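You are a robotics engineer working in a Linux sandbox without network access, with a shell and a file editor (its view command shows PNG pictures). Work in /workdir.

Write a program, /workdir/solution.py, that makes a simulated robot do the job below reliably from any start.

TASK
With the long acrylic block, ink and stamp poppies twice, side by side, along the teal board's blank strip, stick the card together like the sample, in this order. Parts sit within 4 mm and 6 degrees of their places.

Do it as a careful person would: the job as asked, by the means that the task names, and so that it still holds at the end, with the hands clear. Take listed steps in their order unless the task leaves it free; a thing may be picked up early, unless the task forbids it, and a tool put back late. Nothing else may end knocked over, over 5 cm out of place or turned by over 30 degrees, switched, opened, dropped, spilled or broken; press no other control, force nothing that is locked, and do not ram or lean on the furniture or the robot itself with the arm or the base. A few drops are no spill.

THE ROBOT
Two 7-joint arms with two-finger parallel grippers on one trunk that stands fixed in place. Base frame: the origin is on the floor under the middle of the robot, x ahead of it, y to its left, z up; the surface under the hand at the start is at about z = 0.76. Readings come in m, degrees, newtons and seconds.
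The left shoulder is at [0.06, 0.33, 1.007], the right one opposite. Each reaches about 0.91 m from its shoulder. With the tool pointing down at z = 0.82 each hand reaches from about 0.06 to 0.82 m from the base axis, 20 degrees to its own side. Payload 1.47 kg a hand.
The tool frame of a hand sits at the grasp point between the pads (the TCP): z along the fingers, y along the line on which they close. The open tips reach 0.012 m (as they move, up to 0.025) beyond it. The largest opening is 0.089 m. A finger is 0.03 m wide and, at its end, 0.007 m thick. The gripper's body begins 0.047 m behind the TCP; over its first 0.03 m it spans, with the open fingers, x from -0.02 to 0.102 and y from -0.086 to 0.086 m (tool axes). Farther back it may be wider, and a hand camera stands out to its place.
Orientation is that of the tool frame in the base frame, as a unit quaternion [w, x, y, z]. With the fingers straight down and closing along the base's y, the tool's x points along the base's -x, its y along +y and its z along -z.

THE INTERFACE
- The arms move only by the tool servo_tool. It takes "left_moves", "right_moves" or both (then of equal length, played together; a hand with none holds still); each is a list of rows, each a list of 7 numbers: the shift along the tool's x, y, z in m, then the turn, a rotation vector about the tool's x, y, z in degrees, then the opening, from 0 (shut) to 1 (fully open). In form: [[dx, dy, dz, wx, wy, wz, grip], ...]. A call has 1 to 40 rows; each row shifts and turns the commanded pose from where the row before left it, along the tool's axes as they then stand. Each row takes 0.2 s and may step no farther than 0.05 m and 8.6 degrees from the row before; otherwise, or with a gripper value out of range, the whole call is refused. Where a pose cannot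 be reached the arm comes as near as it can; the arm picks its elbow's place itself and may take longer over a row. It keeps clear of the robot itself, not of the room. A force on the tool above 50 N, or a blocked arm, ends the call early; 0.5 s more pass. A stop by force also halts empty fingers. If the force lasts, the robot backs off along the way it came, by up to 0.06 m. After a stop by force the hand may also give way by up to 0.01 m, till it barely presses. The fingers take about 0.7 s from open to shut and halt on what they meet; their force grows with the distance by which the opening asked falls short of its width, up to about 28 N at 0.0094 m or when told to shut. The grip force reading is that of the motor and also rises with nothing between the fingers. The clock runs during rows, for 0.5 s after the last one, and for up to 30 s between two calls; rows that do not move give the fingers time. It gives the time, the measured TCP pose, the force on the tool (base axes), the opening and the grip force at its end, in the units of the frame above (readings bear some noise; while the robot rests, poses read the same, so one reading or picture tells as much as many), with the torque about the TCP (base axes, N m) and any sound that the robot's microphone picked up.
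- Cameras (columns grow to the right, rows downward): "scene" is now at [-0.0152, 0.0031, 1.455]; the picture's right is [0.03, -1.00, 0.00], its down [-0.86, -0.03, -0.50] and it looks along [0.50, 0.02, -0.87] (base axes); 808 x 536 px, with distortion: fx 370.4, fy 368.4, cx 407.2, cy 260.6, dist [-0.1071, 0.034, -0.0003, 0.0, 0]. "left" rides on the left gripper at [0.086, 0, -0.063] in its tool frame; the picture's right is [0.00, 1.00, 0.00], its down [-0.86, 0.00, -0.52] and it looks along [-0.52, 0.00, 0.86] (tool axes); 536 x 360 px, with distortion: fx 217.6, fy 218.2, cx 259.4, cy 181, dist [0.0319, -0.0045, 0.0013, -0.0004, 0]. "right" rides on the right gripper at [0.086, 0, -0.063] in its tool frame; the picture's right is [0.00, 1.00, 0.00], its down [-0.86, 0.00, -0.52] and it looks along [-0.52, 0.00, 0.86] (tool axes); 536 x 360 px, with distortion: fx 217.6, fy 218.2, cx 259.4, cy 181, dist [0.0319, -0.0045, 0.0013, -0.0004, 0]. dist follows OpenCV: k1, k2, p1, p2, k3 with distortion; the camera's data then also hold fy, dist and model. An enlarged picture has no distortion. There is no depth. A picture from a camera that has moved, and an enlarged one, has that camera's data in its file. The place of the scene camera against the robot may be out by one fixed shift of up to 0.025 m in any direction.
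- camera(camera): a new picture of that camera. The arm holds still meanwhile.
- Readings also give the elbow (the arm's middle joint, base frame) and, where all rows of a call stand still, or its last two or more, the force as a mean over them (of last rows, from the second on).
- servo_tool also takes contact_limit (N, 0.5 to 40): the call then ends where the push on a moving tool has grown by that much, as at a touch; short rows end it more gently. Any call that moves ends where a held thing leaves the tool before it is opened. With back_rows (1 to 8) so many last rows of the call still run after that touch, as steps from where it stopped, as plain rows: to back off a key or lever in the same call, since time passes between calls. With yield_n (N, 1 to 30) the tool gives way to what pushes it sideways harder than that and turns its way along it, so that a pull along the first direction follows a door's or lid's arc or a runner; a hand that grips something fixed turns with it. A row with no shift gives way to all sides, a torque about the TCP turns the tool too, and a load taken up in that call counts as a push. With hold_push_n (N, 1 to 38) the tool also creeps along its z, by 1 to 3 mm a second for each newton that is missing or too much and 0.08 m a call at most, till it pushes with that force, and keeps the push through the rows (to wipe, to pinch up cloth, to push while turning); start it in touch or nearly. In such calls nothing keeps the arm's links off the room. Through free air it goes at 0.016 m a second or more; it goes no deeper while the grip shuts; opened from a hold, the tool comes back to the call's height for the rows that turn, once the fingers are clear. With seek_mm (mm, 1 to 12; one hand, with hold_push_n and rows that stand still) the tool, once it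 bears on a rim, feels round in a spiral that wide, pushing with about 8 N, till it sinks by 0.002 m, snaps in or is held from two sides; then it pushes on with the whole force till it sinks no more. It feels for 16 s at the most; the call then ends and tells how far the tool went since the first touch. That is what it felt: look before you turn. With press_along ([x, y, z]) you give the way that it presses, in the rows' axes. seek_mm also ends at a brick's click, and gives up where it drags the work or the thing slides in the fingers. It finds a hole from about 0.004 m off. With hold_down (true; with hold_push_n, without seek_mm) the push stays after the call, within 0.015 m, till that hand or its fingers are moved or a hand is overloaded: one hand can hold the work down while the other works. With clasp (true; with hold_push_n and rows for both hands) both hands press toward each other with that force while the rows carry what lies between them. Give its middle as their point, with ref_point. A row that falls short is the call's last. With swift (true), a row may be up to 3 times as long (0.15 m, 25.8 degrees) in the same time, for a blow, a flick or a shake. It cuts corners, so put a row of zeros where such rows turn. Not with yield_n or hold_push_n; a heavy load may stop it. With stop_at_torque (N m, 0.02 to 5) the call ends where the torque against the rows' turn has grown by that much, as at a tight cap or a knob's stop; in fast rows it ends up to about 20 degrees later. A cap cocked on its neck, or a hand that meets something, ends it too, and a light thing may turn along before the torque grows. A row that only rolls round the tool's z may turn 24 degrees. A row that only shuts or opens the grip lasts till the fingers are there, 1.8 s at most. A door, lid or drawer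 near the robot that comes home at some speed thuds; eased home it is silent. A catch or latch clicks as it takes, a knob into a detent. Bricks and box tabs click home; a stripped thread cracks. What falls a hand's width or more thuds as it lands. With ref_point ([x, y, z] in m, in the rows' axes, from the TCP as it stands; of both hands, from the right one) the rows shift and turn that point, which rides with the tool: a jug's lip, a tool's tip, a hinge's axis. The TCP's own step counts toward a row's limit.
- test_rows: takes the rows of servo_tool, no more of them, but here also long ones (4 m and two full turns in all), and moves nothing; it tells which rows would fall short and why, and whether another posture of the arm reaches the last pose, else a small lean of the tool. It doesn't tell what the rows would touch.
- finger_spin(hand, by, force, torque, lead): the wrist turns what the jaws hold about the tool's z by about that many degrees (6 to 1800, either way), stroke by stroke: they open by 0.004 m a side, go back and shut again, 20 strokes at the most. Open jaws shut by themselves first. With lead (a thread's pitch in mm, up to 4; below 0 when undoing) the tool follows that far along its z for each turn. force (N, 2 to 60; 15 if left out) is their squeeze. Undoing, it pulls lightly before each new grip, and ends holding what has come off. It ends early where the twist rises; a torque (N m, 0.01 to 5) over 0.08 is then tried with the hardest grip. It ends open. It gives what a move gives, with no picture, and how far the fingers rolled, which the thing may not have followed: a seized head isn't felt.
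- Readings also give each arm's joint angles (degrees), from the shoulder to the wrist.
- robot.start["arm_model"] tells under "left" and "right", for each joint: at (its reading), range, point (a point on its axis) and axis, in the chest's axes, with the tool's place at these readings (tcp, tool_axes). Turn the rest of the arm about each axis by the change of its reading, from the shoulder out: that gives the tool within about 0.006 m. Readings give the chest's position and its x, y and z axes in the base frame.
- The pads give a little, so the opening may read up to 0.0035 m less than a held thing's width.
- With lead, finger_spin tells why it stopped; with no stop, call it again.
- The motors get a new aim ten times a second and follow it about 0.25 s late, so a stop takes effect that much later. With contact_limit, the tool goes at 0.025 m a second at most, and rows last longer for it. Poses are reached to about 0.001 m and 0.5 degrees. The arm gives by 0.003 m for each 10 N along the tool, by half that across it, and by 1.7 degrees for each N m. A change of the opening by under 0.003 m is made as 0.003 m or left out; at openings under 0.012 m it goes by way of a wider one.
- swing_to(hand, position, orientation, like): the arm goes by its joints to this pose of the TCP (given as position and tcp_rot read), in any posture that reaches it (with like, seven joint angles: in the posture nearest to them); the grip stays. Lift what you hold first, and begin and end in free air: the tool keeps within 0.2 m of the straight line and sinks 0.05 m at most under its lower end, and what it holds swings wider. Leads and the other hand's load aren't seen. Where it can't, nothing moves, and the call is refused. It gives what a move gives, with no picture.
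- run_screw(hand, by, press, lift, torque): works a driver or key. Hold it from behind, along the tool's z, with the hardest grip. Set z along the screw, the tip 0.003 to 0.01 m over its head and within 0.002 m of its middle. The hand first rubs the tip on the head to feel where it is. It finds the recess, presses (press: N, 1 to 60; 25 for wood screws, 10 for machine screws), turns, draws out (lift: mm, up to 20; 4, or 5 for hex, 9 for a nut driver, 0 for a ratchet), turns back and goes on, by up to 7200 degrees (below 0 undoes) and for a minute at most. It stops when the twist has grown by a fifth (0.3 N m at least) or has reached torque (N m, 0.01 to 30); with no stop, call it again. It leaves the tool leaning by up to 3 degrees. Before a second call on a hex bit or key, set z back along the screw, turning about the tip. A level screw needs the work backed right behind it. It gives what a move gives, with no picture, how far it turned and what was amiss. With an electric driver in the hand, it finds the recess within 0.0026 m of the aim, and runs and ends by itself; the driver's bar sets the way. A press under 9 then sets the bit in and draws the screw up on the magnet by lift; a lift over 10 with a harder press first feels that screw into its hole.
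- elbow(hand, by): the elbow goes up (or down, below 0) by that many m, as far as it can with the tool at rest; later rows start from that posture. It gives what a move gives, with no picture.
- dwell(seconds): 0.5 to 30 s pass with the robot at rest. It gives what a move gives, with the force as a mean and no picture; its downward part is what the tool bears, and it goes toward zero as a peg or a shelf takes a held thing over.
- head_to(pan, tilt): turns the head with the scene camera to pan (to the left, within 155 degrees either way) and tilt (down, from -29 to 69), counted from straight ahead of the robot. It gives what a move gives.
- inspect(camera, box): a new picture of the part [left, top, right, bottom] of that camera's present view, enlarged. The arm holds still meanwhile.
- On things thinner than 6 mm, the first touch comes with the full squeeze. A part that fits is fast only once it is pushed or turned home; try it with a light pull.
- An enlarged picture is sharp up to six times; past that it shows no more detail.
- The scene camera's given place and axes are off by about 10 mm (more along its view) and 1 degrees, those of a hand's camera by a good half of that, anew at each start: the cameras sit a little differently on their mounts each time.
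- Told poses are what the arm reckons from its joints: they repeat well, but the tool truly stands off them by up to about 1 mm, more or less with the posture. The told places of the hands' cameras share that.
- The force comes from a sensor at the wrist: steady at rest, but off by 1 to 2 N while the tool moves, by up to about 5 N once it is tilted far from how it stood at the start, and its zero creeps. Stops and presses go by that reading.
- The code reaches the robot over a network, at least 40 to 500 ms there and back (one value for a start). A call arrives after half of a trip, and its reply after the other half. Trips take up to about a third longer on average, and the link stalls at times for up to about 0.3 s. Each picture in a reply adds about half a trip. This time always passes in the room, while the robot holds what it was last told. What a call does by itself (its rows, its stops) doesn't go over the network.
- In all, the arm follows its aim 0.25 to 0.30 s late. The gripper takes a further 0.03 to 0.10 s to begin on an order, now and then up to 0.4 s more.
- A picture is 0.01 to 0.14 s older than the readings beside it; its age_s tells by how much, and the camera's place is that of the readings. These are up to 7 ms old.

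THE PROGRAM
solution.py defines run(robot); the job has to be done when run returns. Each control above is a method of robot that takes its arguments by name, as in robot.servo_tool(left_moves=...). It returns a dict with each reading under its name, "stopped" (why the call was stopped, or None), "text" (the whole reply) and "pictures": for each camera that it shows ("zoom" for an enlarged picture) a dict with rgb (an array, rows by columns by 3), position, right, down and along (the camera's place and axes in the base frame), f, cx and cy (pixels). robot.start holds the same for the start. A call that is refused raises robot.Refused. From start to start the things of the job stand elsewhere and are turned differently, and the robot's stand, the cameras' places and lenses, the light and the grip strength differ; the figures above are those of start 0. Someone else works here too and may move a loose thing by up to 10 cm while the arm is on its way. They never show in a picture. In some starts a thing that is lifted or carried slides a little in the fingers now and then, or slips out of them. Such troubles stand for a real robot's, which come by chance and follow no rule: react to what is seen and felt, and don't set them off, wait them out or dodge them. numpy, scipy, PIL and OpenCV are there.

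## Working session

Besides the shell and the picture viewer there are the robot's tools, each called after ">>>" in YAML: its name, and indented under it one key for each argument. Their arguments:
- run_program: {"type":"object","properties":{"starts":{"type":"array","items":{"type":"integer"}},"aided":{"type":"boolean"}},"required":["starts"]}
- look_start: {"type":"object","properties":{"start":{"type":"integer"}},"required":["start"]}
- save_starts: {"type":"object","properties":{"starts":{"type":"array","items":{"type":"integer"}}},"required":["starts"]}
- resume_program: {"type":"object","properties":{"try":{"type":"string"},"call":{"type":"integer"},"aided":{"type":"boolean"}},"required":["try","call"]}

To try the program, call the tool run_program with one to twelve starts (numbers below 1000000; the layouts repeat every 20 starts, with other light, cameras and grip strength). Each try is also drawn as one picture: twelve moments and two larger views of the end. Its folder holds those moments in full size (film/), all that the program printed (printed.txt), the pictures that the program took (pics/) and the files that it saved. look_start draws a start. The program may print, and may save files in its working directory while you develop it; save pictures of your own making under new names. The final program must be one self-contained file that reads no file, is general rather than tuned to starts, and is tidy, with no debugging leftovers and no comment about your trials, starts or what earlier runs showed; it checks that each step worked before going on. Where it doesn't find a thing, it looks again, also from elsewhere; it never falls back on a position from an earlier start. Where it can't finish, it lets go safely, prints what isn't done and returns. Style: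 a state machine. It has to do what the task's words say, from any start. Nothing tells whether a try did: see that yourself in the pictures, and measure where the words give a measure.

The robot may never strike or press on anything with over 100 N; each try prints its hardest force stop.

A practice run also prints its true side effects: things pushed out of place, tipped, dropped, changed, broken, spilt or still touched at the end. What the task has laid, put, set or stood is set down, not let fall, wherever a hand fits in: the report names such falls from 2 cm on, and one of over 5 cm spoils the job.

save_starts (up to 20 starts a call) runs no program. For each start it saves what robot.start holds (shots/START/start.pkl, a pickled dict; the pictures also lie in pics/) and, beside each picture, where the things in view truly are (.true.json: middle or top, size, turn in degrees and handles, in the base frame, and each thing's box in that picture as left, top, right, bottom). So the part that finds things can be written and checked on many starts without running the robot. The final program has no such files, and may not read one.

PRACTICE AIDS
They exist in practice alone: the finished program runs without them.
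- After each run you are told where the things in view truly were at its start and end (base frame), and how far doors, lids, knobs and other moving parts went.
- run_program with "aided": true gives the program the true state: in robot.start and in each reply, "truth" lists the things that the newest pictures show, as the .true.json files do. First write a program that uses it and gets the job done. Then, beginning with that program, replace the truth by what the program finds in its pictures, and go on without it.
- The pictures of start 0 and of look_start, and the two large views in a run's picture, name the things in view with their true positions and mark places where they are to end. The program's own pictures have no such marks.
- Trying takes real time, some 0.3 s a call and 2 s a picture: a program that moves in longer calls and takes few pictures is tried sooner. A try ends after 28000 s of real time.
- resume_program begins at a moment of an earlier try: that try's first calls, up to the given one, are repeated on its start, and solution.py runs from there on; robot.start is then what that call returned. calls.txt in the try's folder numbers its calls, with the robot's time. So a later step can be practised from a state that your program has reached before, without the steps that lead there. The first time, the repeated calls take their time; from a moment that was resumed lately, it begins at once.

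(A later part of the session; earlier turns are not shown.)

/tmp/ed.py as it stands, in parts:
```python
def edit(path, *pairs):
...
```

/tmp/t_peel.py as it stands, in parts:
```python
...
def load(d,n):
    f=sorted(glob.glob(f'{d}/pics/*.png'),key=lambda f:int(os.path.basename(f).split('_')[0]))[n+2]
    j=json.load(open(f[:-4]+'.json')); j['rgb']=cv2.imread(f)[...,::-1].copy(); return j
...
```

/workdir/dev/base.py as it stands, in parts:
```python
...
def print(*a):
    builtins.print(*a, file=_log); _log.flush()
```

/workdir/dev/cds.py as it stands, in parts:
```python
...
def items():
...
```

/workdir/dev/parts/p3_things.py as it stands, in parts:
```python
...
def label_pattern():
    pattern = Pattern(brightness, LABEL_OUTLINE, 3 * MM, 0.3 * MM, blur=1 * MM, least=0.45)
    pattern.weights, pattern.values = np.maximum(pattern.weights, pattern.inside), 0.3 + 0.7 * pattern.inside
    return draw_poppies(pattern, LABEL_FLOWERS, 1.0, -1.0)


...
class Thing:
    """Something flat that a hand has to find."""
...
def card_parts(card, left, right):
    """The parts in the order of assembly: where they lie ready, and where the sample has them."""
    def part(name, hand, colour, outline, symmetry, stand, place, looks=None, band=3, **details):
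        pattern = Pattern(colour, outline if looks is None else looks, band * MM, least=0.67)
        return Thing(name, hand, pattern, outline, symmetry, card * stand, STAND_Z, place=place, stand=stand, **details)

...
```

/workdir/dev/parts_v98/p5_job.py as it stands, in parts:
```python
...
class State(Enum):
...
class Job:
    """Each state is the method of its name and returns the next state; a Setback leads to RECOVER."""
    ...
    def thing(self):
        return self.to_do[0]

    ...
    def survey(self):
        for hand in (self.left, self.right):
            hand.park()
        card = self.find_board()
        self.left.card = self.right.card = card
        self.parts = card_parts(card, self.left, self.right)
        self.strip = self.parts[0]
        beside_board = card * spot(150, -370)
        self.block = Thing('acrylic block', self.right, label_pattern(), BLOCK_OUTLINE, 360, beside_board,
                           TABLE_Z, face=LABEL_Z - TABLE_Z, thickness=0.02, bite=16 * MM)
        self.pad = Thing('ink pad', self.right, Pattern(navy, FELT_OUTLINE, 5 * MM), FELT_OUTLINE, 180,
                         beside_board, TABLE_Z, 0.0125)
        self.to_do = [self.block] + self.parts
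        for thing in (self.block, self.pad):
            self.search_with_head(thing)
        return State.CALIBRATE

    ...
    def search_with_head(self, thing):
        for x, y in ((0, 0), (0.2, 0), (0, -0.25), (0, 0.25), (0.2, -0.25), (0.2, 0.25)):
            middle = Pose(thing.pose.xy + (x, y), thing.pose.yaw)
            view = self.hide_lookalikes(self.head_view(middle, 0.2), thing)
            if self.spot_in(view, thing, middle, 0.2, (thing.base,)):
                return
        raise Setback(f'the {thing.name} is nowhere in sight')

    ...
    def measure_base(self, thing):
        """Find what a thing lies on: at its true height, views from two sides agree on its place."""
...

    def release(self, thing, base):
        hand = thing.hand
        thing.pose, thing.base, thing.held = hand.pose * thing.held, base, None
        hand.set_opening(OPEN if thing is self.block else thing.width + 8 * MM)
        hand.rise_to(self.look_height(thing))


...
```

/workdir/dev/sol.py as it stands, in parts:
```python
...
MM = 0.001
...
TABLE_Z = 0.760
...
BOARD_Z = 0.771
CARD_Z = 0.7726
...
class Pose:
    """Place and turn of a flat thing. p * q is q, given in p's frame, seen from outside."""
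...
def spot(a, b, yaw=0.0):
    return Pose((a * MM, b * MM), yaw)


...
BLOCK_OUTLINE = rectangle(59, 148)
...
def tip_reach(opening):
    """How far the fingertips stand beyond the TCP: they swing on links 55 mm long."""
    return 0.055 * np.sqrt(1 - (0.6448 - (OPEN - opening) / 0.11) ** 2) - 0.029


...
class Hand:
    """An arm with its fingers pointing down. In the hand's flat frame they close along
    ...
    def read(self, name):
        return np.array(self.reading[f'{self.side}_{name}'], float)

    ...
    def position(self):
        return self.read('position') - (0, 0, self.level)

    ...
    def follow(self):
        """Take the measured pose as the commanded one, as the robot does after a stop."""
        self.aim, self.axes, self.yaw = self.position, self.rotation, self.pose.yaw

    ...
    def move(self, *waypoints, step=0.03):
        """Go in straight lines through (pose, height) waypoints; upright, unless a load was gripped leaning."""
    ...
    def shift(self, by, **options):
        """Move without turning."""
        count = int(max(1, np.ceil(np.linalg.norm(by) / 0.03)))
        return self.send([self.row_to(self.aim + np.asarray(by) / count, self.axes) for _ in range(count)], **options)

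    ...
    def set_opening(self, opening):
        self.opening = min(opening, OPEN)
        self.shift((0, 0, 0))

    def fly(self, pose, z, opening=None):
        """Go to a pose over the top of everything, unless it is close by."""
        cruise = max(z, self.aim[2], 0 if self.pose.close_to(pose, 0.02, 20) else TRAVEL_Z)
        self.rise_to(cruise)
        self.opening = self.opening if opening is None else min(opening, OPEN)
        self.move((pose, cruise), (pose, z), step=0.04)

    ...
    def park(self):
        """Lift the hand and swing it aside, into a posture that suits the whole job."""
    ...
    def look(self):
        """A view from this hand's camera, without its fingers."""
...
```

>>> resume_program:
  try: "099_start110"
  call: 426
  aided: true

```text
start 110: the program ran to its end; ended at 531 s after 19 calls; force stops 0; side effects: pc orange is still touched; picture: runs/101_start110/film.png
truly, at the start (base frame, m): long acrylic block middle [0.539, -0.444, 0.772], turned 21.0 degrees; blank strip middle [0.337, -0.212, 0.78], turned -90.0 degrees; red dotted border middle [0.415, -0.212, 0.78], turned -90.0 degrees; red dotted border middle [0.457, -0.212, 0.78], turned -90.0 degrees; green banner middle [0.453, 0.12, 0.78], turned -90.0 degrees; red paper poppy middle [0.393, 0.158, 0.78], turned -90.0 degrees; orange paper poppy middle [0.393, 0.086, 0.78], turned -90.0 degrees; black poppy centre middle [0.329, 0.158, 0.781], turned -90.0 degrees; black poppy centre middle [0.329, 0.086, 0.781], turned -90.0 degrees; sample card easel middle [0.454, -0.04, 0.831], turned -90.0 degrees; teal layout board middle [0.385, -0.04, 0.769], turned -90.0 degrees; cream card base middle [0.345, -0.04, 0.772], turned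 -90.0 degrees; black ink pad middle [0.403, -0.387, 0.769], turned -2.0 degrees; grid paper middle [0.686, -0.002, 0.763], its own corners [[0.547, 0.214, 0.763], [0.546, -0.218, 0.763], [0.825, -0.219, 0.763], [0.826, 0.213, 0.763]], 100% lying open; folded white card base middle [0.704, 0.022, 0.764], its own corners [[0.653, 0.092, 0.765], [0.653, -0.048, 0.765], [0.653, -0.048, 0.764], [0.653, 0.092, 0.764]], 52% lying open; white card strip middle [0.702, -0.005, 0.765], its own corners [[0.675, 0.066, 0.766], [0.672, -0.074, 0.765], [0.729, -0.075, 0.765], [0.732, 0.064, 0.766]], 100% lying open
truly, at the end (base frame, m): long acrylic block middle [0.541, -0.444, 0.772], turned 21.0 degrees; blank strip middle [0.359, -0.04, 0.774], turned -90.0 degrees; red dotted border middle [0.326, -0.039, 0.774], turned -90.0 degrees; red dotted border middle [0.393, -0.04, 0.774], turned -90.0 degrees; green banner middle [0.452, 0.12, 0.78], turned -90.0 degrees; red paper poppy middle [0.392, 0.158, 0.78], turned -90.0 degrees; orange paper poppy middle [0.301, -0.084, 0.793], turned -104.0 degrees; black poppy centre middle [0.328, 0.158, 0.781], turned -90.0 degrees; black poppy centre middle [0.328, 0.086, 0.781], turned -90.0 degrees; cream card base middle [0.343, -0.04, 0.772], turned -90.0 degrees; teal layout board middle [0.383, -0.04, 0.769], turned -90.0 degrees; sample card easel middle [0.458, -0.042, 0.831], turned -87.0 degrees; black ink pad middle [0.406, -0.384, 0.769], turned -2.0 degrees; stamp cleaner spray trigger middle [0.548, -0.72, 0.94], turned to -0.0 degrees (shut 0.0, open 20.0); poppy field cling stamp middle [0.541, -0.444, 0.762], turned -159.0 degrees; grid paper middle [0.686, -0.002, 0.763], its own corners [[0.547, 0.214, 0.763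], [0.546, -0.218, 0.763], [0.825, -0.219, 0.763], [0.826, 0.213, 0.763]], 100% lying open
truly, parts that move: stamp cleaner spray trigger turns from 0 (shut) to 20 (open) degrees: -0 at the start, -0 to -0 on the way, -0 at the end
```

```bash
cd /workdir; d=$(ls -d runs/1* | tail -1); cat $d/exp.txt; cp dev/cand_v96.py solution.py; cat > dev/crop.py <<'E'
import cv2,glob,numpy as np,sys,os
fs=sorted(glob.glob(sys.argv[1]+'/pics/*left.png'),key=lambda f:int(os.path.basename(f).split('_')[0]))[-int(sys.argv[2]):]
ims=[cv2.resize(cv2.imread(f)[150:330,170:350],None,fx=2,fy=2,interpolation=cv2.INTER_CUBIC) for f in fs]
cv2.imwrite('/tmp/a.png',np.hstack(ims))
E
python3 dev/crop.py $d 4
```

```text
open ([(300, -88, 777, -78, 17)], [302.4, -91.3, 801.9], [-0.2, -0.1, -0.1])
rise ([(299, -84, 781, -65, 37)], [302.3, -91.3, 809.7], [-0.3, -0.3, -0.4])
close 0.026 ([(302, -85, 781, -65, 36)], [302.3, -91.3, 809.7], [-0.4, -0.4, -0.5])
close 0.019 ([(306, -86, 781, -64, 35)], [302.3, -91.3, 809.7], [-0.3, -0.3, -0.5])
close 0.0125 ([(309, -87, 781, -66, 37)], [302.6, -91.3, 810.2], [-1.1, 0.1, 0.3])
lower 0.781 True ([(308, -87, 780, -64, 30)], [301.8, -91.5, 807.2], [-2.3, 0.3, 0.6])
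lower 0.779 True ([(309, -89, 780, -64, 31)], [301.0, -92.7, 807.1], [-1.6, -0.5, 2.6])
lower 0.777 True ([(309, -87, 778, -60, 21)], [302.2, -91.8, 803.9], [-1.0, -0.1, 0.2])
lower 0.776 True ([(309, -87, 778, -60, 21)], [302.0, -92.1, 803.8], [-1.0, 0.2, 0.6])
rise ([(308, -86, 782, -65, 43)], [302.5, -91.5, 811.8], [-0.5, -0.2, -0.1])
rise ([(301, -83, 785, -104, 86)], [303.1, -91.0, 819.6], [0.0, -0.2, -0.5])
rise ([(301, -84, 793, -104, 86)], [302.8, -92.0, 827.9], [-0.5, -0.2, -0.2])
```

View /tmp/a.png

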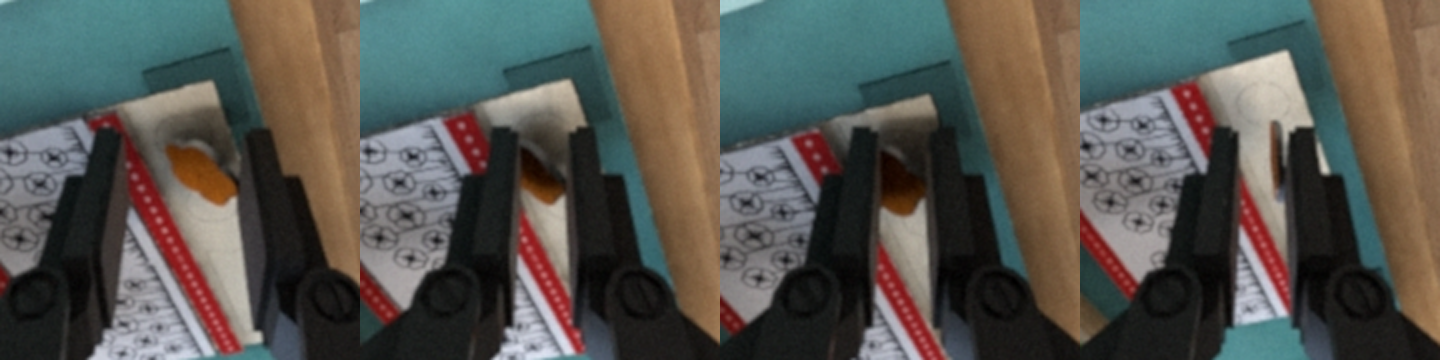

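```bash
cd /workdir/dev; cat > exp52.py <<'E'

out = open('exp.txt', 'w')
def log(*a): print(*a, file=out, flush=True)
def tr(h, w='orange paper'):
    T = [t for t in h.reading.get('truth', []) if w in t['name']]
    return [(*(round(v * 1000) for v in t['centre']), round(t['yaw']), round(t['tilt'])) for t in T], np.round(h.position * 1000, 1).tolist(), h.read('force').tolist()
def run(robot):
    h = Hand(robot, 'left'); h.level = -0.001; h.yaw = 71; h.follow(); h.opening = 0.020
    card = Pose((0.342, -0.0395), -0.5)
    h.set_opening(0.032); log('open', tr(h))
    h.shift((0, 0, 0.03)); log('rise', tr(h))
    over = card * spot(14, 165, 180)
    h.fly(over, BOARD_Z + 0.024 + tip_reach(0.0125), 0.0125); log('there', tr(h)); h.look()
    for slope in (80, 70, 60, 50, 40):
        h.opening = 0.0125 + 2 * 0.025 * np.cos(np.radians(slope))
        h.move((over, BOARD_Z + 0.025 * np.sin(np.radians(slope)) - 0.0055 + tip_reach(h.opening))); log('arc', slope, tr(h))
    h.look()
    h.set_opening(0.0125); log('closed', tr(h)); h.look()
    for k in range(9):
        h.shift((0, 0, -0.001)); log('lower', round((h.aim[2] - tip_reach(0.0125) - BOARD_Z) * 1000, 1), tr(h))
        if h.read('force')[2] > 12 or h.aim[2] - tip_reach(0.0125) < BOARD_Z + 0.0035: break
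    h.look()
    for k in range(3):
        h.shift((0, 0, 0.008)); log('rise', tr(h))
    h.look()
E
cat sol.py exp52.py > ../solution.py
```

```text
(no output)
```

>>> resume_program:
  try: "099_start110"
  call: 426
  aided: true

```text
start 110: the program ran to its end; ended at 536 s after 23 calls; force stops 0; side effects: none; picture: runs/102_start110/film.png
truly, at the start (base frame, m): long acrylic block middle [0.539, -0.444, 0.772], turned 21.0 degrees; blank strip middle [0.337, -0.212, 0.78], turned -90.0 degrees; red dotted border middle [0.415, -0.212, 0.78], turned -90.0 degrees; red dotted border middle [0.457, -0.212, 0.78], turned -90.0 degrees; green banner middle [0.453, 0.12, 0.78], turned -90.0 degrees; red paper poppy middle [0.393, 0.158, 0.78], turned -90.0 degrees; orange paper poppy middle [0.393, 0.086, 0.78], turned -90.0 degrees; black poppy centre middle [0.329, 0.158, 0.781], turned -90.0 degrees; black poppy centre middle [0.329, 0.086, 0.781], turned -90.0 degrees; sample card easel middle [0.454, -0.04, 0.831], turned -90.0 degrees; teal layout board middle [0.385, -0.04, 0.769], turned -90.0 degrees; cream card base middle [0.345, -0.04, 0.772], turned -90.0 degrees; black ink pad middle [0.403, -0.387, 0.769], turned -2.0 degrees; grid paper middle [0.686, -0.002, 0.763], its own corners [[0.547, 0.214, 0.763], [0.546, -0.218, 0.763], [0.825, -0.219, 0.763], [0.826, 0.213, 0.763]], 100% lying open; folded white card base middle [0.704, 0.022, 0.764], its own corners [[0.653, 0.092, 0.765], [0.653, -0.048, 0.765], [0.653, -0.048, 0.764], [0.653, 0.092, 0.764]], 52% lying open; white card strip middle [0.702, -0.005, 0.765], its own corners [[0.675, 0.066, 0.766], [0.672, -0.074, 0.765], [0.729, -0.075, 0.765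], [0.732, 0.064, 0.766]], 100% lying open
truly, at the end (base frame, m): long acrylic block middle [0.541, -0.444, 0.772], turned 21.0 degrees; blank strip middle [0.357, -0.04, 0.774], turned -90.0 degrees; red dotted border middle [0.321, -0.039, 0.774], turned -89.0 degrees; red dotted border middle [0.392, -0.04, 0.774], turned -90.0 degrees; green banner middle [0.452, 0.12, 0.78], turned -90.0 degrees; red paper poppy middle [0.392, 0.158, 0.78], turned -90.0 degrees; orange paper poppy middle [0.356, 0.128, 0.772], turned -55.0 degrees; black poppy centre middle [0.328, 0.158, 0.781], turned -90.0 degrees; black poppy centre middle [0.328, 0.086, 0.781], turned -90.0 degrees; cream card base middle [0.343, -0.04, 0.772], turned -90.0 degrees; teal layout board middle [0.383, -0.04, 0.769], turned -90.0 degrees; sample card easel middle [0.458, -0.042, 0.831], turned -87.0 degrees; stamp cleaner spray trigger middle [0.548, -0.72, 0.94], turned to -0.0 degrees (shut 0.0, open 20.0); black ink pad middle [0.406, -0.384, 0.769], turned -2.0 degrees; grid paper middle [0.686, -0.002, 0.763], its own corners [[0.547, 0.214, 0.763], [0.546, -0.218, 0.763], [0.825, -0.219, 0.763], [0.826, 0.213, 0.763]], 100% lying open; folded white card base middle [0.704, 0.022, 0.764], its own corners [[0.653, 0.092, 0.765], [0.653, -0.048, 0.765], [0.653, -0.048, 0.764], [0.653, 0.092, 0.764]], 52% lying open
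truly, parts that move: stamp cleaner spray trigger turns from 0 (shut) to 20 (open) degrees: -0 at the start, -0 to -0 on the way, -0 at the end
```

```bash
cd /workdir; d=$(ls -d runs/1* | tail -1); cat $d/exp.txt; cp dev/cand_v96.py solution.py; python3 dev/crop.py $d 5
```

```text
open ([(300, -88, 777, -78, 17)], [302.4, -91.3, 801.9], [-0.4, -0.1, -0.1])
rise ([(292, -83, 796, -99, 80)], [302.1, -90.9, 831.0], [-0.1, -0.2, -0.3])
there ([(353, 121, 785, 3, 86)], [357.6, 125.2, 820.7], [0.1, -0.6, -0.2])
arc 80 ([(356, 117, 783, 1, 89)], [357.7, 124.6, 816.0], [0.0, 0.0, 0.0])
arc 70 ([(356, 118, 783, -2, 91)], [357.6, 124.9, 815.2], [-0.1, -0.4, 0.0])
arc 60 ([(356, 118, 783, -2, 91)], [357.6, 124.9, 812.6], [0.0, -0.3, -0.1])
arc 50 ([(356, 118, 783, -2, 91)], [357.7, 124.9, 809.6], [-0.2, -0.4, 0.0])
arc 40 ([(356, 118, 783, -2, 91)], [357.9, 124.8, 805.7], [0.2, -0.2, 0.1])
closed ([(356, 125, 782, -35, 120)], [357.8, 125.0, 804.8], [-0.1, -0.3, 0.3])
lower 7.1 ([(356, 125, 782, -35, 120)], [357.7, 125.0, 803.9], [-0.1, -0.4, 0.0])
lower 6.1 ([(356, 125, 782, -36, 121)], [357.5, 125.2, 802.9], [-0.2, -0.6, 0.0])
lower 5.1 ([(356, 125, 782, -35, 120)], [357.6, 125.2, 803.0], [0.1, -0.6, -0.2])
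lower 4.1 ([(356, 125, 782, -36, 121)], [357.6, 125.0, 801.7], [0.0, -0.6, -0.1])
lower 3.1 ([(356, 125, 782, -36, 121)], [357.6, 125.1, 800.8], [-0.2, -0.3, 0.1])
rise ([(356, 125, 782, -37, 122)], [357.4, 125.3, 808.7], [-0.5, -0.2, -0.4])
rise ([(356, 128, 772, -55, 180)], [358.1, 125.4, 816.3], [-0.4, -0.1, -0.5])
rise ([(356, 128, 772, -55, 180)], [357.5, 124.9, 824.2], [-0.3, -0.3, -0.3])
```

View /tmp/a.png

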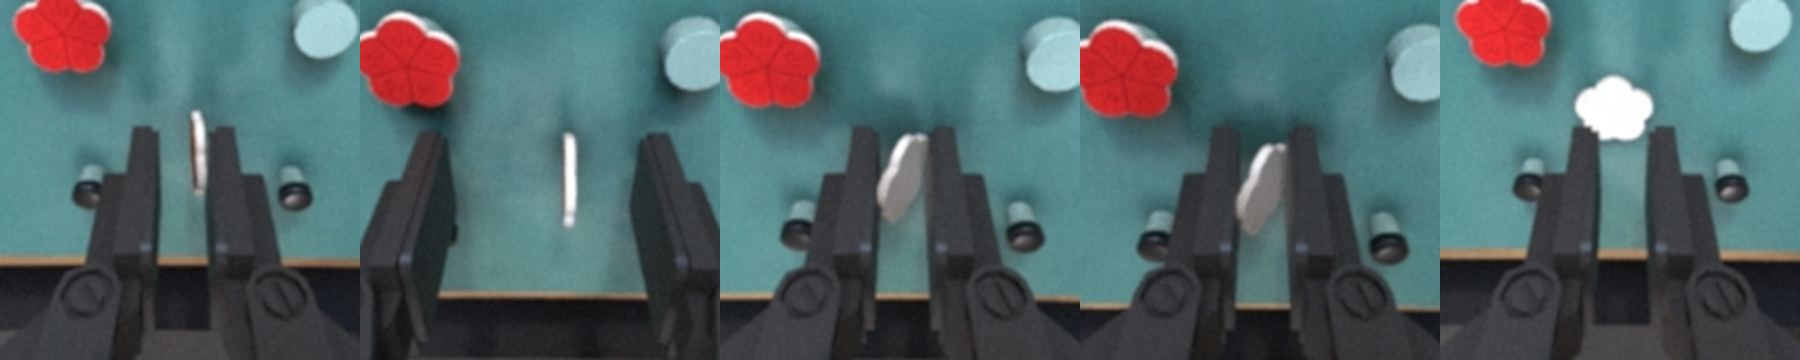

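```bash
cd /workdir/dev; cat > exp53.py <<'E'

out = open('exp.txt', 'w')
def log(*a): print(*a, file=out, flush=True)
def tr(h, w='orange paper'):
    T = [t for t in h.reading.get('truth', []) if w in t['name']]
    return [(*(round(v * 1000) for v in t['centre']), round(t['yaw']), round(t['tilt'])) for t in T], round((h.position[2] - tip_reach(h.read('finger_gap')) - BOARD_Z) * 1000, 1), h.read('force').tolist()
def run(robot):
    h = Hand(robot, 'left'); h.level = -0.001; h.yaw = 71; h.follow(); h.opening = 0.020
    card = Pose((0.342, -0.0395), -0.5)
    h.set_opening(0.032); log('open', tr(h))
    h.shift((0, 0, 0.03)); log('rise', tr(h))
    over = card * spot(14, 165, 180)
    h.fly(over, BOARD_Z + 0.03 + tip_reach(0.0125), 0.0125); log('there', tr(h)); h.look()
    for k in range(8):
        h.opening = 0.0125 + 0.006 * k
        h.move((over, BOARD_Z + START - 0.001 * k + tip_reach(h.opening))); log('arc', k, tr(h))
    h.look()
    for k in range(7):
        h.shift((0, 0, -0.002)); log('lower', tr(h))
    h.look()
    for k in range(3):
        h.shift((0, 0, 0.008)); log('rise', tr(h))
    h.look()
E
(cat sol.py; echo "START=0.024"; cat exp53.py) > ../solution.py
```

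```text
(no output)
```

>>> resume_program:
  try: "099_start110"
  call: 426
  aided: true

```text
start 110: the program ran to its end; ended at 540 s after 26 calls; force stops 0; side effects: none; picture: runs/103_start110/film.png
truly, at the start (base frame, m): long acrylic block middle [0.539, -0.444, 0.772], turned 21.0 degrees; blank strip middle [0.337, -0.212, 0.78], turned -90.0 degrees; red dotted border middle [0.415, -0.212, 0.78], turned -90.0 degrees; red dotted border middle [0.457, -0.212, 0.78], turned -90.0 degrees; green banner middle [0.453, 0.12, 0.78], turned -90.0 degrees; red paper poppy middle [0.393, 0.158, 0.78], turned -90.0 degrees; orange paper poppy middle [0.393, 0.086, 0.78], turned -90.0 degrees; black poppy centre middle [0.329, 0.158, 0.781], turned -90.0 degrees; black poppy centre middle [0.329, 0.086, 0.781], turned -90.0 degrees; sample card easel middle [0.454, -0.04, 0.831], turned -90.0 degrees; teal layout board middle [0.385, -0.04, 0.769], turned -90.0 degrees; cream card base middle [0.345, -0.04, 0.772], turned -90.0 degrees; black ink pad middle [0.403, -0.387, 0.769], turned -2.0 degrees; grid paper middle [0.686, -0.002, 0.763], its own corners [[0.547, 0.214, 0.763], [0.546, -0.218, 0.763], [0.825, -0.219, 0.763], [0.826, 0.213, 0.763]], 100% lying open; folded white card base middle [0.704, 0.022, 0.764], its own corners [[0.653, 0.092, 0.765], [0.653, -0.048, 0.765], [0.653, -0.048, 0.764], [0.653, 0.092, 0.764]], 52% lying open; white card strip middle [0.702, -0.005, 0.765], its own corners [[0.675, 0.066, 0.766], [0.672, -0.074, 0.765], [0.729, -0.075, 0.765], [0.732, 0.064, 0.766]], 100% lying open
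truly, at the end (base frame, m): long acrylic block middle [0.541, -0.444, 0.772], turned 21.0 degrees; blank strip middle [0.357, -0.04, 0.774], turned -90.0 degrees; red dotted border middle [0.321, -0.039, 0.774], turned -89.0 degrees; red dotted border middle [0.392, -0.04, 0.774], turned -90.0 degrees; green banner middle [0.452, 0.12, 0.78], turned -90.0 degrees; red paper poppy middle [0.392, 0.158, 0.78], turned -90.0 degrees; orange paper poppy middle [0.357, 0.094, 0.772], turned 53.0 degrees; black poppy centre middle [0.328, 0.158, 0.781], turned -90.0 degrees; black poppy centre middle [0.328, 0.086, 0.781], turned -90.0 degrees; cream card base middle [0.343, -0.04, 0.772], turned -90.0 degrees; teal layout board middle [0.383, -0.04, 0.769], turned -90.0 degrees; sample card easel middle [0.458, -0.042, 0.831], turned -87.0 degrees; stamp cleaner spray trigger middle [0.548, -0.72, 0.94], turned to -0.0 degrees (shut 0.0, open 20.0); black ink pad middle [0.406, -0.384, 0.769], turned -2.0 degrees; grid paper middle [0.686, -0.002, 0.763], its own corners [[0.547, 0.214, 0.763], [0.546, -0.218, 0.763], [0.825, -0.219, 0.763], [0.826, 0.213, 0.763]], 100% lying open; folded white card base middle [0.704, 0.022, 0.764], its own corners [[0.653, 0.092, 0.765], [0.653, -0.048, 0.765], [0.653, -0.048, 0.764], [0.653, 0.092, 0.764]], 52% lying open
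truly, parts that move: stamp cleaner spray trigger turns from 0 (shut) to 20 (open) degrees: -0 at the start, -0 to -0 on the way, -0 at the end
```

```bash
cd /workdir; d=$(ls -d runs/1* | tail -1); cat $d/exp.txt; cp dev/cand_v96.py solution.py; python3 dev/crop.py $d 4
```

```text
open ([(300, -88, 777, -78, 17)], np.float64(5.4), [-0.2, -0.1, -0.1])
rise ([(292, -83, 796, -99, 80)], np.float64(34.5), [-0.1, -0.2, -0.3])
there ([(353, 121, 793, 3, 86)], np.float64(31.1), [-0.1, -0.5, -0.4])
arc 0 ([(353, 121, 786, 3, 86)], np.float64(24.5), [-0.3, -0.5, -0.2])
arc 1 ([(353, 118, 785, 3, 86)], np.float64(23.3), [-0.1, -0.5, -0.1])
arc 2 ([(353, 115, 784, 3, 86)], np.float64(22.3), [-0.1, -0.2, -0.3])
arc 3 ([(353, 112, 784, 2, 87)], np.float64(21.4), [0.2, -0.4, -0.3])
arc 4 ([(353, 109, 784, 7, 83)], np.float64(20.4), [0.0, -0.2, 0.2])
arc 5 ([(357, 106, 783, 10, 82)], np.float64(19.1), [-0.3, -0.3, -0.1])
arc 6 ([(357, 105, 783, 20, 75)], np.float64(18.6), [-0.3, -0.3, -0.2])
arc 7 ([(357, 103, 783, 28, 67)], np.float64(17.6), [-0.3, 0.0, 0.1])
lower ([(357, 103, 782, 28, 67)], np.float64(15.4), [-0.4, -0.3, -0.3])
lower ([(357, 103, 782, 28, 67)], np.float64(13.4), [-0.1, -0.3, -0.2])
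lower ([(357, 103, 782, 28, 67)], np.float64(10.8), [-0.5, -0.5, 0.0])
lower ([(357, 103, 782, 28, 67)], np.float64(8.9), [-0.5, -0.3, -0.2])
lower ([(357, 103, 782, 28, 67)], np.float64(7.7), [-0.5, -0.2, 0.0])
lower ([(357, 103, 782, 29, 66)], np.float64(5.5), [-0.3, -0.3, -0.4])
lower ([(357, 103, 782, 28, 66)], np.float64(3.0), [-0.6, 0.1, -0.2])
rise ([(357, 103, 783, 27, 67)], np.float64(11.3), [-0.1, -0.1, -0.3])
rise ([(357, 103, 783, 27, 68)], np.float64(19.7), [-0.3, 0.0, -0.3])
rise ([(357, 94, 772, 53, 0)], np.float64(28.0), [-0.3, -0.4, -0.1])
```

View /tmp/a.png

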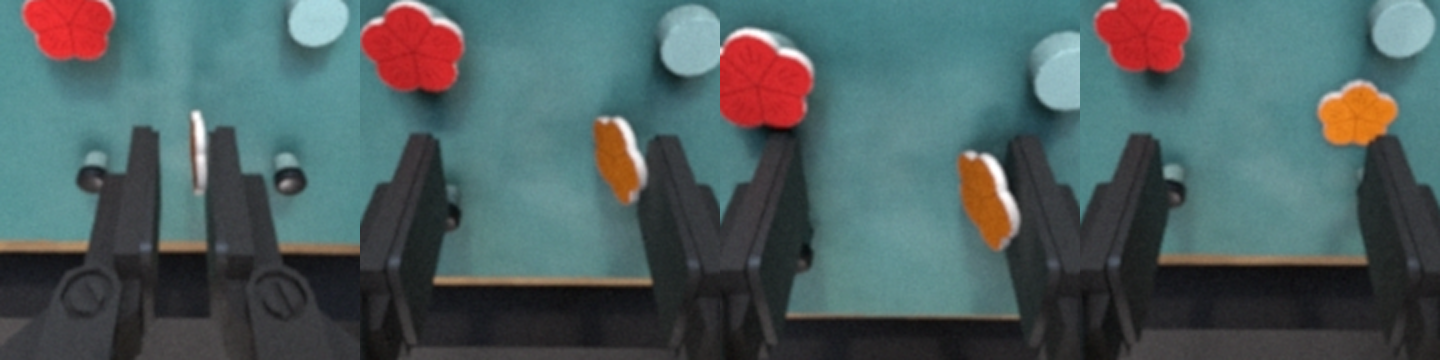

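```bash
cd /workdir/dev; PYTHONPATH=/workdir/dev python3 - <<'E'
from ed import edit
edit('parts/p5_job.py',
 ("""        else:
            hand.park()
            self.search_with_head(thing)
        self.measure_base(thing)
""","""        else:
            if hand is self.left and thing.picks:    # a small part may be hanging on a finger
                self.shed(thing)
            hand.park()
            self.search_with_head(thing)
        self.measure_base(thing)
"""),
 ("""    def release(self, thing, base):
""","""    def shed(self, part):
        \"\"\"Over the bare board, spread the fingers as they sink: a part that hangs on one of them
        by an edge comes to lean on its foot, glue downward, and the last push breaks it off.\"\"\"
        hand = part.hand
        part.pose, part.base = hand.card * spot(14, 165, 180), BOARD_Z
        hand.fly(part.pose, BOARD_Z + 1.3 * part.width + tip_reach(0), 13 * MM)
        for sunk in np.linspace(0, 0.35 * part.width, 9):
            hand.opening = 13 * MM + 6 * sunk
            hand.move((part.pose, BOARD_Z + part.width - sunk + tip_reach(hand.opening)))
        hand.shift((0, 0, -0.25 * part.width))

    def release(self, thing, base):
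"""))
E
./build.sh; cat mkres.sh; cat > resume_shed.py <<'E'

def _survey(j):
    for h in (j.left, j.right):
        h.fix, h.level, card = CAL[h.side]; h.card = Pose(*card); h.yaw = 90 * h.sign; h.follow()
    j.right.parked = True; j.left.opening = 0.02
    j.parts = card_parts(j.right.card, j.left, j.right); j.strip = j.parts[0]
    for p in j.parts: p.pose = p.hand.card * p.stand
    for p, e in zip(j.parts[:3], (0, -1.8, 1.8)): p.pose, p.base, p.stuck = j.right.card * p.place * spot(e, 0), CARD_Z, True
    j.block = Thing('acrylic block', j.right, label_pattern(), BLOCK_OUTLINE, 360, Pose(), TABLE_Z)
    j.to_do = j.parts[3:]; j.prints = 2; j.calibrated = True
    t = j.thing; t.held, t.hang, t.picks = spot(0.3, 1.5, -72), 0.0207, 1
    j.release(t, CARD_Z)
    return State.FIND
Job.survey = _survey
E
python3 - <<'E' >> ../solution.py
import pickle,numpy as np
c=pickle.load(open('/workdir/runs/099_start110/cal.pkl','rb'))
print('CAL =', '{'+', '.join(f"{k!r}: (np.array({list(map(float,v[0]))}), {float(v[1])}, ({list(map(float,v[2][0]))}, {float(v[2][1])}))" for k,v in c.items())+'}')
E
cat resume_shed.py >> ../solution.py; cp ../solution.py /tmp/shed_sol.py
```

```text
1538 sol.py
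#!/bin/bash
# mkres.sh runs/NNN_startK file.py : program + logger + overrides; prints the call to resume at
cd /workdir; dev/mkexp.sh $1 /dev/null; cat dev/wrap.py >> solution.py
echo "STRIP_ERR = $(grep 'LAID strip pressed True' $1/log.txt | sed 's/.*err //; s/ gap.*//')" >> solution.py
cat $2 >> solution.py; grep "^NEXT strip" $1/log.txt
```

>>> resume_program:
  try: "099_start110"
  call: 426
  aided: true

```text
start 110: the program ran to its end; ended at 814 s after 261 calls; force stops 0; side effects: none; picture: runs/104_start110/film.png
truly, at the start (base frame, m): long acrylic block middle [0.539, -0.444, 0.772], turned 21.0 degrees; blank strip middle [0.337, -0.212, 0.78], turned -90.0 degrees; red dotted border middle [0.415, -0.212, 0.78], turned -90.0 degrees; red dotted border middle [0.457, -0.212, 0.78], turned -90.0 degrees; green banner middle [0.453, 0.12, 0.78], turned -90.0 degrees; red paper poppy middle [0.393, 0.158, 0.78], turned -90.0 degrees; orange paper poppy middle [0.393, 0.086, 0.78], turned -90.0 degrees; black poppy centre middle [0.329, 0.158, 0.781], turned -90.0 degrees; black poppy centre middle [0.329, 0.086, 0.781], turned -90.0 degrees; sample card easel middle [0.454, -0.04, 0.831], turned -90.0 degrees; teal layout board middle [0.385, -0.04, 0.769], turned -90.0 degrees; cream card base middle [0.345, -0.04, 0.772], turned -90.0 degrees; black ink pad middle [0.403, -0.387, 0.769], turned -2.0 degrees; grid paper middle [0.686, -0.002, 0.763], its own corners [[0.547, 0.214, 0.763], [0.546, -0.218, 0.763], [0.825, -0.219, 0.763], [0.826, 0.213, 0.763]], 100% lying open; folded white card base middle [0.704, 0.022, 0.764], its own corners [[0.653, 0.092, 0.765], [0.653, -0.048, 0.765], [0.653, -0.048, 0.764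], [0.653, 0.092, 0.764]], 52% lying open; white card strip middle [0.702, -0.005, 0.765], its own corners [[0.675, 0.066, 0.766], [0.672, -0.074, 0.765], [0.729, -0.075, 0.765], [0.732, 0.064, 0.766]], 100% lying open
truly, at the end (base frame, m): long acrylic block middle [0.541, -0.444, 0.772], turned 21.0 degrees; blank strip middle [0.356, -0.04, 0.774], turned -90.0 degrees; red dotted border middle [0.32, -0.039, 0.774], turned -89.0 degrees; red dotted border middle [0.391, -0.04, 0.774], turned -90.0 degrees; green banner middle [0.302, -0.007, 0.774], turned -90.0 degrees; red paper poppy middle [0.301, -0.06, 0.774], turned -93.0 degrees; orange paper poppy middle [0.299, -0.093, 0.774], turned -89.0 degrees; black poppy centre middle [0.302, -0.061, 0.777], turned -89.0 degrees; black poppy centre middle [0.301, -0.093, 0.777], turned -91.0 degrees; stamp cleaner spray trigger middle [0.548, -0.72, 0.94], turned to -0.0 degrees (shut 0.0, open 20.0); black ink pad middle [0.406, -0.384, 0.769], turned -2.0 degrees; poppy field cling stamp middle [0.541, -0.444, 0.762], turned -159.0 degrees; stamp cleaner spray middle [0.575, -0.735, 0.872], turned -30.0 degrees; stamp scrub pad middle [0.595, -0.6, 0.767], turned -93.0 degrees; plate of the stamping platform middle [0.626, 0.52, 0.775], turned to -0.2 degrees (shut 0.0, open 108.0); butterfly cling stamp middle [0.63, 0.52, 0.77], turned 90.0 degrees
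truly, parts that move: stamp cleaner spray trigger turns from 0 (shut) to 20 (open) degrees: -0 at the start, -0 to -0 on the way, -0 at the end; plate of the stamping platform turns from 0 (shut) to 108 (open) degrees: -0.2 at the start, -0.2 to -0.2 on the way, -0.2 at the end; poppy stamp case lid turns from 0 (shut) to 184 (open) degrees: -0 at the start, -0 to -0 on the way, -0 at the end
pick: the fingers landed on something at the orange poppy
The card is stamped and stuck together.
```

```bash
cd /workdir; d=$(ls -d runs/1* | tail -1); cp dev/cand_v96.py solution.py; grep -v -E "true (black|red|green|teal|sample|blank|cream)|pic |lift " $d/log.txt | cut -c1-150 | head -90; grep FINAL $d/log.txt
```

```text
      true long acrylic block: (541, -444, 772, 21, 0)
      true orange paper poppy: (303, -92, 780, -91, 0)
      true orange paper poppy: (300, -88, 777, -78, 17)
   open 32.0 gap 32.0 gf 0.2 at [302.4, -91.3, 802.0] F [-0.2, -0.1, -0.1]
      true orange paper poppy: (291, -82, 795, -104, 85)
FIND orange poppy call 2 t 517.0 cpu 0
      true orange paper poppy: (292, -84, 905, -106, 86)
      true orange paper poppy: (297, -107, 795, 3, 86)
      true orange paper poppy: (296, -106, 795, 3, 85)
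   see orange poppy None q 0.46 near (301.1,-90.5,-0.8) base 772.6
      true orange paper poppy: (298, -107, 905, 3, 86)
      true orange paper poppy: (286, -116, 904, -87, 86)
      true orange paper poppy: (286, -117, 904, -87, 86)
   see orange poppy None q 0.43 near (301.1,-90.5,-0.8) base 760.0
   see orange poppy None q 0.39 near (301.1,-90.5,-0.8) base 772.6
   see orange poppy None q 0.40 near (301.1,-90.5,-0.8) base 778.8
      true orange paper poppy: (325, -196, 904, -87, 86)
   see orange poppy None q 0.56 near (301.1,-90.5,-0.8) base 760.0
   see orange poppy None q 0.55 near (301.1,-90.5,-0.8) base 772.6
   see orange poppy None q 0.55 near (301.1,-90.5,-0.8) base 778.8
      true orange paper poppy: (327, -26, 905, -87, 86)
      true orange paper poppy: (327, -25, 904, -87, 86)
   see orange poppy None q 0.38 near (301.1,-90.5,-0.8) base 760.0
   see orange poppy None q 0.39 near (301.1,-90.5,-0.8) base 772.6
   see orange poppy None q 0.39 near (301.1,-90.5,-0.8) base 778.8
      true orange paper poppy: (353, 121, 792, 3, 86)
      true orange paper poppy: (352, 121, 785, 3, 86)
      true orange paper poppy: (352, 118, 784, 3, 86)
      true orange paper poppy: (352, 114, 784, 2, 87)
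      true orange paper poppy: (352, 111, 784, 3, 86)
      true orange paper poppy: (356, 110, 783, 11, 83)
      true orange paper poppy: (355, 107, 783, 23, 72)
      true orange paper poppy: (355, 106, 782, 31, 64)
      true orange paper poppy: (355, 102, 772, 54, 0)
   see orange poppy (358.1,100.4,144.5) q 0.95 near (357.5,125.4,179.5) base 771.0 card (14.8,140.0,145.0)
   see orange poppy (353.1,102.9,143.4) q 0.91 near (358.1,100.4,144.5) base 771.0 card (9.8,142.4,143.9)
   see orange poppy (353.5,101.8,143.6) q 0.91 near (358.1,100.4,144.5) base 771.0 card (10.3,141.4,144.2)
   see orange poppy (353.1,102.2,143.2) q 0.89 near (358.1,100.4,144.5) base 772.6 card (9.8,141.8,143.8)
   see orange poppy (353.3,100.9,143.5) q 0.89 near (358.1,100.4,144.5) base 772.6 card (10.0,140.4,144.0)
   see orange poppy (352.8,101.2,143.8) q 0.86 near (358.1,100.4,144.5) base 775.0 card (9.6,140.8,144.3)
   see orange poppy (353.0,99.5,143.9) q 0.87 near (358.1,100.4,144.5) base 775.0 card (9.8,139.1,144.5)
   see orange poppy (352.5,99.9,143.5) q 0.82 near (358.1,100.4,144.5) base 778.8 card (9.2,139.5,144.0)
   see orange poppy (352.3,97.5,144.1) q 0.83 near (358.1,100.4,144.5) base 778.8 card (9.1,137.1,144.6)
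   see orange poppy (352.3,98.9,143.5) q 0.78 near (358.1,100.4,144.5) base 781.2 card (9.1,138.5,144.0)
   see orange poppy (352.0,96.0,143.8) q 0.80 near (358.1,100.4,144.5) base 781.2 card (8.8,135.6,144.3)
   see orange poppy (354.1,102.5,144.5) q 0.94 near (353.5,101.8,143.6) base 771.0 card (10.8,142.1,145.0)
   LAID orange poppy pressed False err (50.8,194.1,145.0) gap 60.1
PICK orange poppy call 35 t 561.6 cpu 3
   settle off [0.4, 0.2, 1.3] yaw 0.0 n 40 j7 -69.0
   touch True at [351.9, 96.7, 807.0] tip 781.7 low 792.9 F [0.7, 0.5, -6.0]
   SETBACK pick the fingers landed on something at the orange poppy
RECOVER orange poppy call 44 t 569.9 cpu 3
   see orange poppy (353.7,107.3,143.5) q 0.94 near (354.1,102.5,144.5) base 760.0 card (10.4,146.8,144.0)
   see orange poppy (353.6,101.0,144.2) q 0.87 near (354.1,102.5,144.5) base 772.6 card (10.3,140.6,144.8)
   see orange poppy (353.6,97.8,144.3) q 0.83 near (354.1,102.5,144.5) base 778.8 card (10.3,137.4,144.8)
   see orange poppy (354.1,102.8,143.9) q 0.92 near (353.7,107.3,143.5) base 771.0 card (10.8,142.4,144.4)
   see orange poppy (353.5,102.5,144.4) q 0.91 near (353.7,107.3,143.5) base 771.0 card (10.3,142.1,145.0)
   see orange poppy (353.7,102.3,144.2) q 0.91 near (353.7,107.3,143.5) base 772.6 card (10.4,141.9,144.7)
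   see orange poppy (352.7,102.1,144.9) q 0.89 near (353.7,107.3,143.5) base 772.6 card (9.5,141.7,145.4)
   see orange poppy (352.7,101.8,144.4) q 0.88 near (353.7,107.3,143.5) base 775.0 card (9.4,141.4,145.0)
   see orange poppy (351.3,101.3,144.6) q 0.86 near (353.7,107.3,143.5) base 775.0 card (8.1,140.8,145.1)
   see orange poppy (351.5,101.1,144.6) q 0.83 near (353.7,107.3,143.5) base 778.8 card (8.3,140.7,145.1)
   see orange poppy (349.5,100.0,144.6) q 0.81 near (353.7,107.3,143.5) base 778.8 card (6.2,139.5,145.1)
   see orange poppy (350.8,100.6,144.2) q 0.80 near (353.7,107.3,143.5) base 781.2 card (7.5,140.1,144.7)
   see orange poppy (348.2,99.1,144.6) q 0.78 near (353.7,107.3,143.5) base 781.2 card (4.9,138.6,145.1)
FIND orange poppy call 54 t 580.1 cpu 4
   see orange poppy (353.9,102.0,144.0) q 0.92 near (353.5,102.5,144.4) base 771.0 card (10.6,141.6,144.5)
   LAID orange poppy pressed False err (50.6,193.6,144.5) gap 59.5
PICK orange poppy call 56 t 582.3 cpu 4
   settle off [-0.9, -0.7, 0.2] yaw 0.1 n 61 j7 -104.1
   touch True at [349.7, 98.5, 799.0] tip 773.7 low 792.9 F [-0.2, 0.5, 1.1]
   open 20.0 gap 24.0 gf 17.3 at [350.1, 98.8, 799.6] F [-3.1, 3.2, 7.7]
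   see orange poppy (353.8,102.9,146.2) q 0.92 near (354.0,102.3,143.9) base 771.0 card (10.5,142.5,146.8)
      true orange paper poppy: (354, 102, 789, 54, 0)
   held (5.4,1.2,108.1) hang 28.6 gap 24.0 gf 17.5
LAY orange poppy call 67 t 592.8 cpu 5
      true orange paper poppy: (355, -40, 789, -146, 0)
      true orange paper poppy: (358, -92, 789, -90, 0)
      true orange paper poppy: (299, -91, 790, -90, 0)
      true orange paper poppy: (300, -91, 782, -90, 0)
   cardfit (341.9,-39.3,-0.4) rel (-0.0,0.2,0.2)
   aim (-41.8,-52.0,0.0)
      true orange paper poppy: (299, -91, 782, -90, 0)
      true orange paper poppy: (298, -92, 781, -90, 0)
      true orange paper poppy: (299, -90, 781, -90, 0)
      true orange paper poppy: (298, -91, 781, -90, 0)
   settle off [-1.0, -0.6, -0.1] yaw 0.1 n 77 j7 140.2
      true orange paper poppy: (298, -91, 778, -90, 0)
   touch False at [299.8, -86.0, 804.9] tip 779.0 low 804.6 F [-0.1, -0.2, 0.5]
      true orange paper poppy: (298, -92, 774, -90, 0)
FINAL card [0.342, -0.04, 0.772] -90.0 | blastr 0,0,0,z2 | redbor -2,1,1,z2 | redbor 1,0,0,z2 | greban -0,1,0,z2 | redpop -1,1,-3,z2 | orapop -3,-1,1,z2 | blacen -0,0,1,z5 | blacen -1,-1,-1,z5
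```

```bash
cd /workdir; cmp solution.py dev/cand_v96.py && echo "solution is v96"; ls -d runs/1* | tail -3; grep -n "def shed" -A 12 dev/parts/p5_job.py; diff -r dev/parts_v98 dev/parts | head -60; grep -E "^NUDGE|LAID" runs/099_start113/log.txt | cut -c1-120
```

```text
solution is v96
runs/102_start110
runs/103_start110
runs/104_start110
776:    def shed(self, part):
777-        """Over the bare board, spread the fingers as they sink: a part that hangs on one of them
778-        by an edge comes to lean on its foot, glue downward, and the last push breaks it off."""
779-        hand = part.hand
780-        part.pose, part.base = hand.card * spot(14, 165, 180), BOARD_Z
781-        hand.fly(part.pose, BOARD_Z + 1.3 * part.width + tip_reach(0), 13 * MM)
782-        for sunk in np.linspace(0, 0.35 * part.width, 9):
783-            hand.opening = 13 * MM + 6 * sunk
784-            hand.move((part.pose, BOARD_Z + part.width - sunk + tip_reach(hand.opening)))
785-        hand.shift((0, 0, -0.25 * part.width))
786-
787-    def release(self, thing, base):
788-        hand = thing.hand
diff -r dev/parts_v98/p3_things.py dev/parts/p3_things.py
77a78
>     carry_z: float = 0.7875      # of its lowest point or the fingertips on the way: low, in case it slips out
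130c131
<     dome = dict(looks=circle(5.3), band=4.5, thickness=5 * MM, bite=6 * MM, flats=range(0, 180, 15))
---
>     dome = dict(looks=circle(5.3), band=4.5, thickness=5 * MM, bite=6 * MM, flats=range(0, 180, 15), carry_z=0.782)
diff -r dev/parts_v98/p5_job.py dev/parts/p5_job.py
4,5d3
< BLOCK_CARRY_Z = 0.80     # heights of a carried thing's base: low, in case it slips out
< PART_CARRY_Z = 0.7875
79c77
<                            TABLE_Z, face=LABEL_Z - TABLE_Z, thickness=0.02, bite=16 * MM)
---
>                            TABLE_Z, face=LABEL_Z - TABLE_Z, thickness=0.02, bite=16 * MM, carry_z=0.80)
429a428,429
>             if hand is self.left and thing.picks:    # a small part may be hanging on a finger
>                 self.shed(thing)
526c526
<         return thing.depth + max(BLOCK_CARRY_Z if thing is self.block else PART_CARRY_Z, thing.base + 8 * MM)
---
>         return thing.depth + max(thing.carry_z, thing.base + 3 * MM)
774a775,785
> 
>     def shed(self, part):
>         """Over the bare board, spread the fingers as they sink: a part that hangs on one of them
>         by an edge comes to lean on its foot, glue downward, and the last push breaks it off."""
>         hand = part.hand
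>         part.pose, part.base = hand.card * spot(14, 165, 180), BOARD_Z
>         hand.fly(part.pose, BOARD_Z + 1.3 * part.width + tip_reach(0), 13 * MM)
>         for sunk in np.linspace(0, 0.35 * part.width, 9):
>             hand.opening = 13 * MM + 6 * sunk
>             hand.move((part.pose, BOARD_Z + part.width - sunk + tip_reach(hand.opening)))
>         hand.shift((0, 0, -0.25 * part.width))
   LAID strip pressed False err (0.0,0.9,0.8) gap 1000.0
   LAID strip pressed True err (0.0,1.0,0.8) gap 1000.0
   LAID lower border pressed False err (-0.7,1.3,1.9) gap -0.0
   LAID lower border pressed False err (-0.6,1.1,1.9) gap -0.2
NUDGE lower border call 307 t 434.0 cpu 38
   LAID lower border pressed False err (-0.5,-1.7,1.9) gap -0.1
NUDGE lower border call 316 t 446.5 cpu 38
   LAID lower border pressed False err (-0.5,-1.2,1.9) gap -0.2
NUDGE lower border call 327 t 461.3 cpu 39
   LAID lower border pressed False err (-0.5,-1.3,1.9) gap -0.2
NUDGE lower border call 336 t 473.9 cpu 40
   LAID lower border pressed False err (-0.4,-1.0,1.9) gap -0.2
NUDGE lower border call 345 t 486.9 cpu 41
   LAID lower border pressed True err (-0.6,-1.1,1.7) gap 0.2
   LAID upper border pressed False err (2.2,-0.1,1.1) gap 2.4
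   LAID upper border pressed True err (2.5,-0.2,1.3) gap 2.4
   LAID orange poppy pressed False err (0.4,0.0,-2.5) gap 2.4
   LAID orange poppy pressed True err (-0.0,-0.3,-3.0) gap 2.9
   LAID red poppy pressed False err (0.3,0.6,-1.9) gap 1.6
   LAID red poppy pressed True err (0.4,0.4,-1.9) gap 1.5
   LAID banner pressed False err (0.5,0.7,-0.8) gap 1.0
   LAID banner pressed True err (0.4,0.1,-0.8) gap 1.2
   LAID orange poppy's centre pressed False err (0.3,-0.6,-0.1) gap 9.1
   LAID orange poppy's centre pressed True err (0.4,-0.7,-0.1) gap 9.0
   LAID red poppy's centre pressed False err (-0.1,0.5,0.0) gap 8.6
   LAID red poppy's centre pressed True err (-0.2,0.7,0.1) gap 8.7
```

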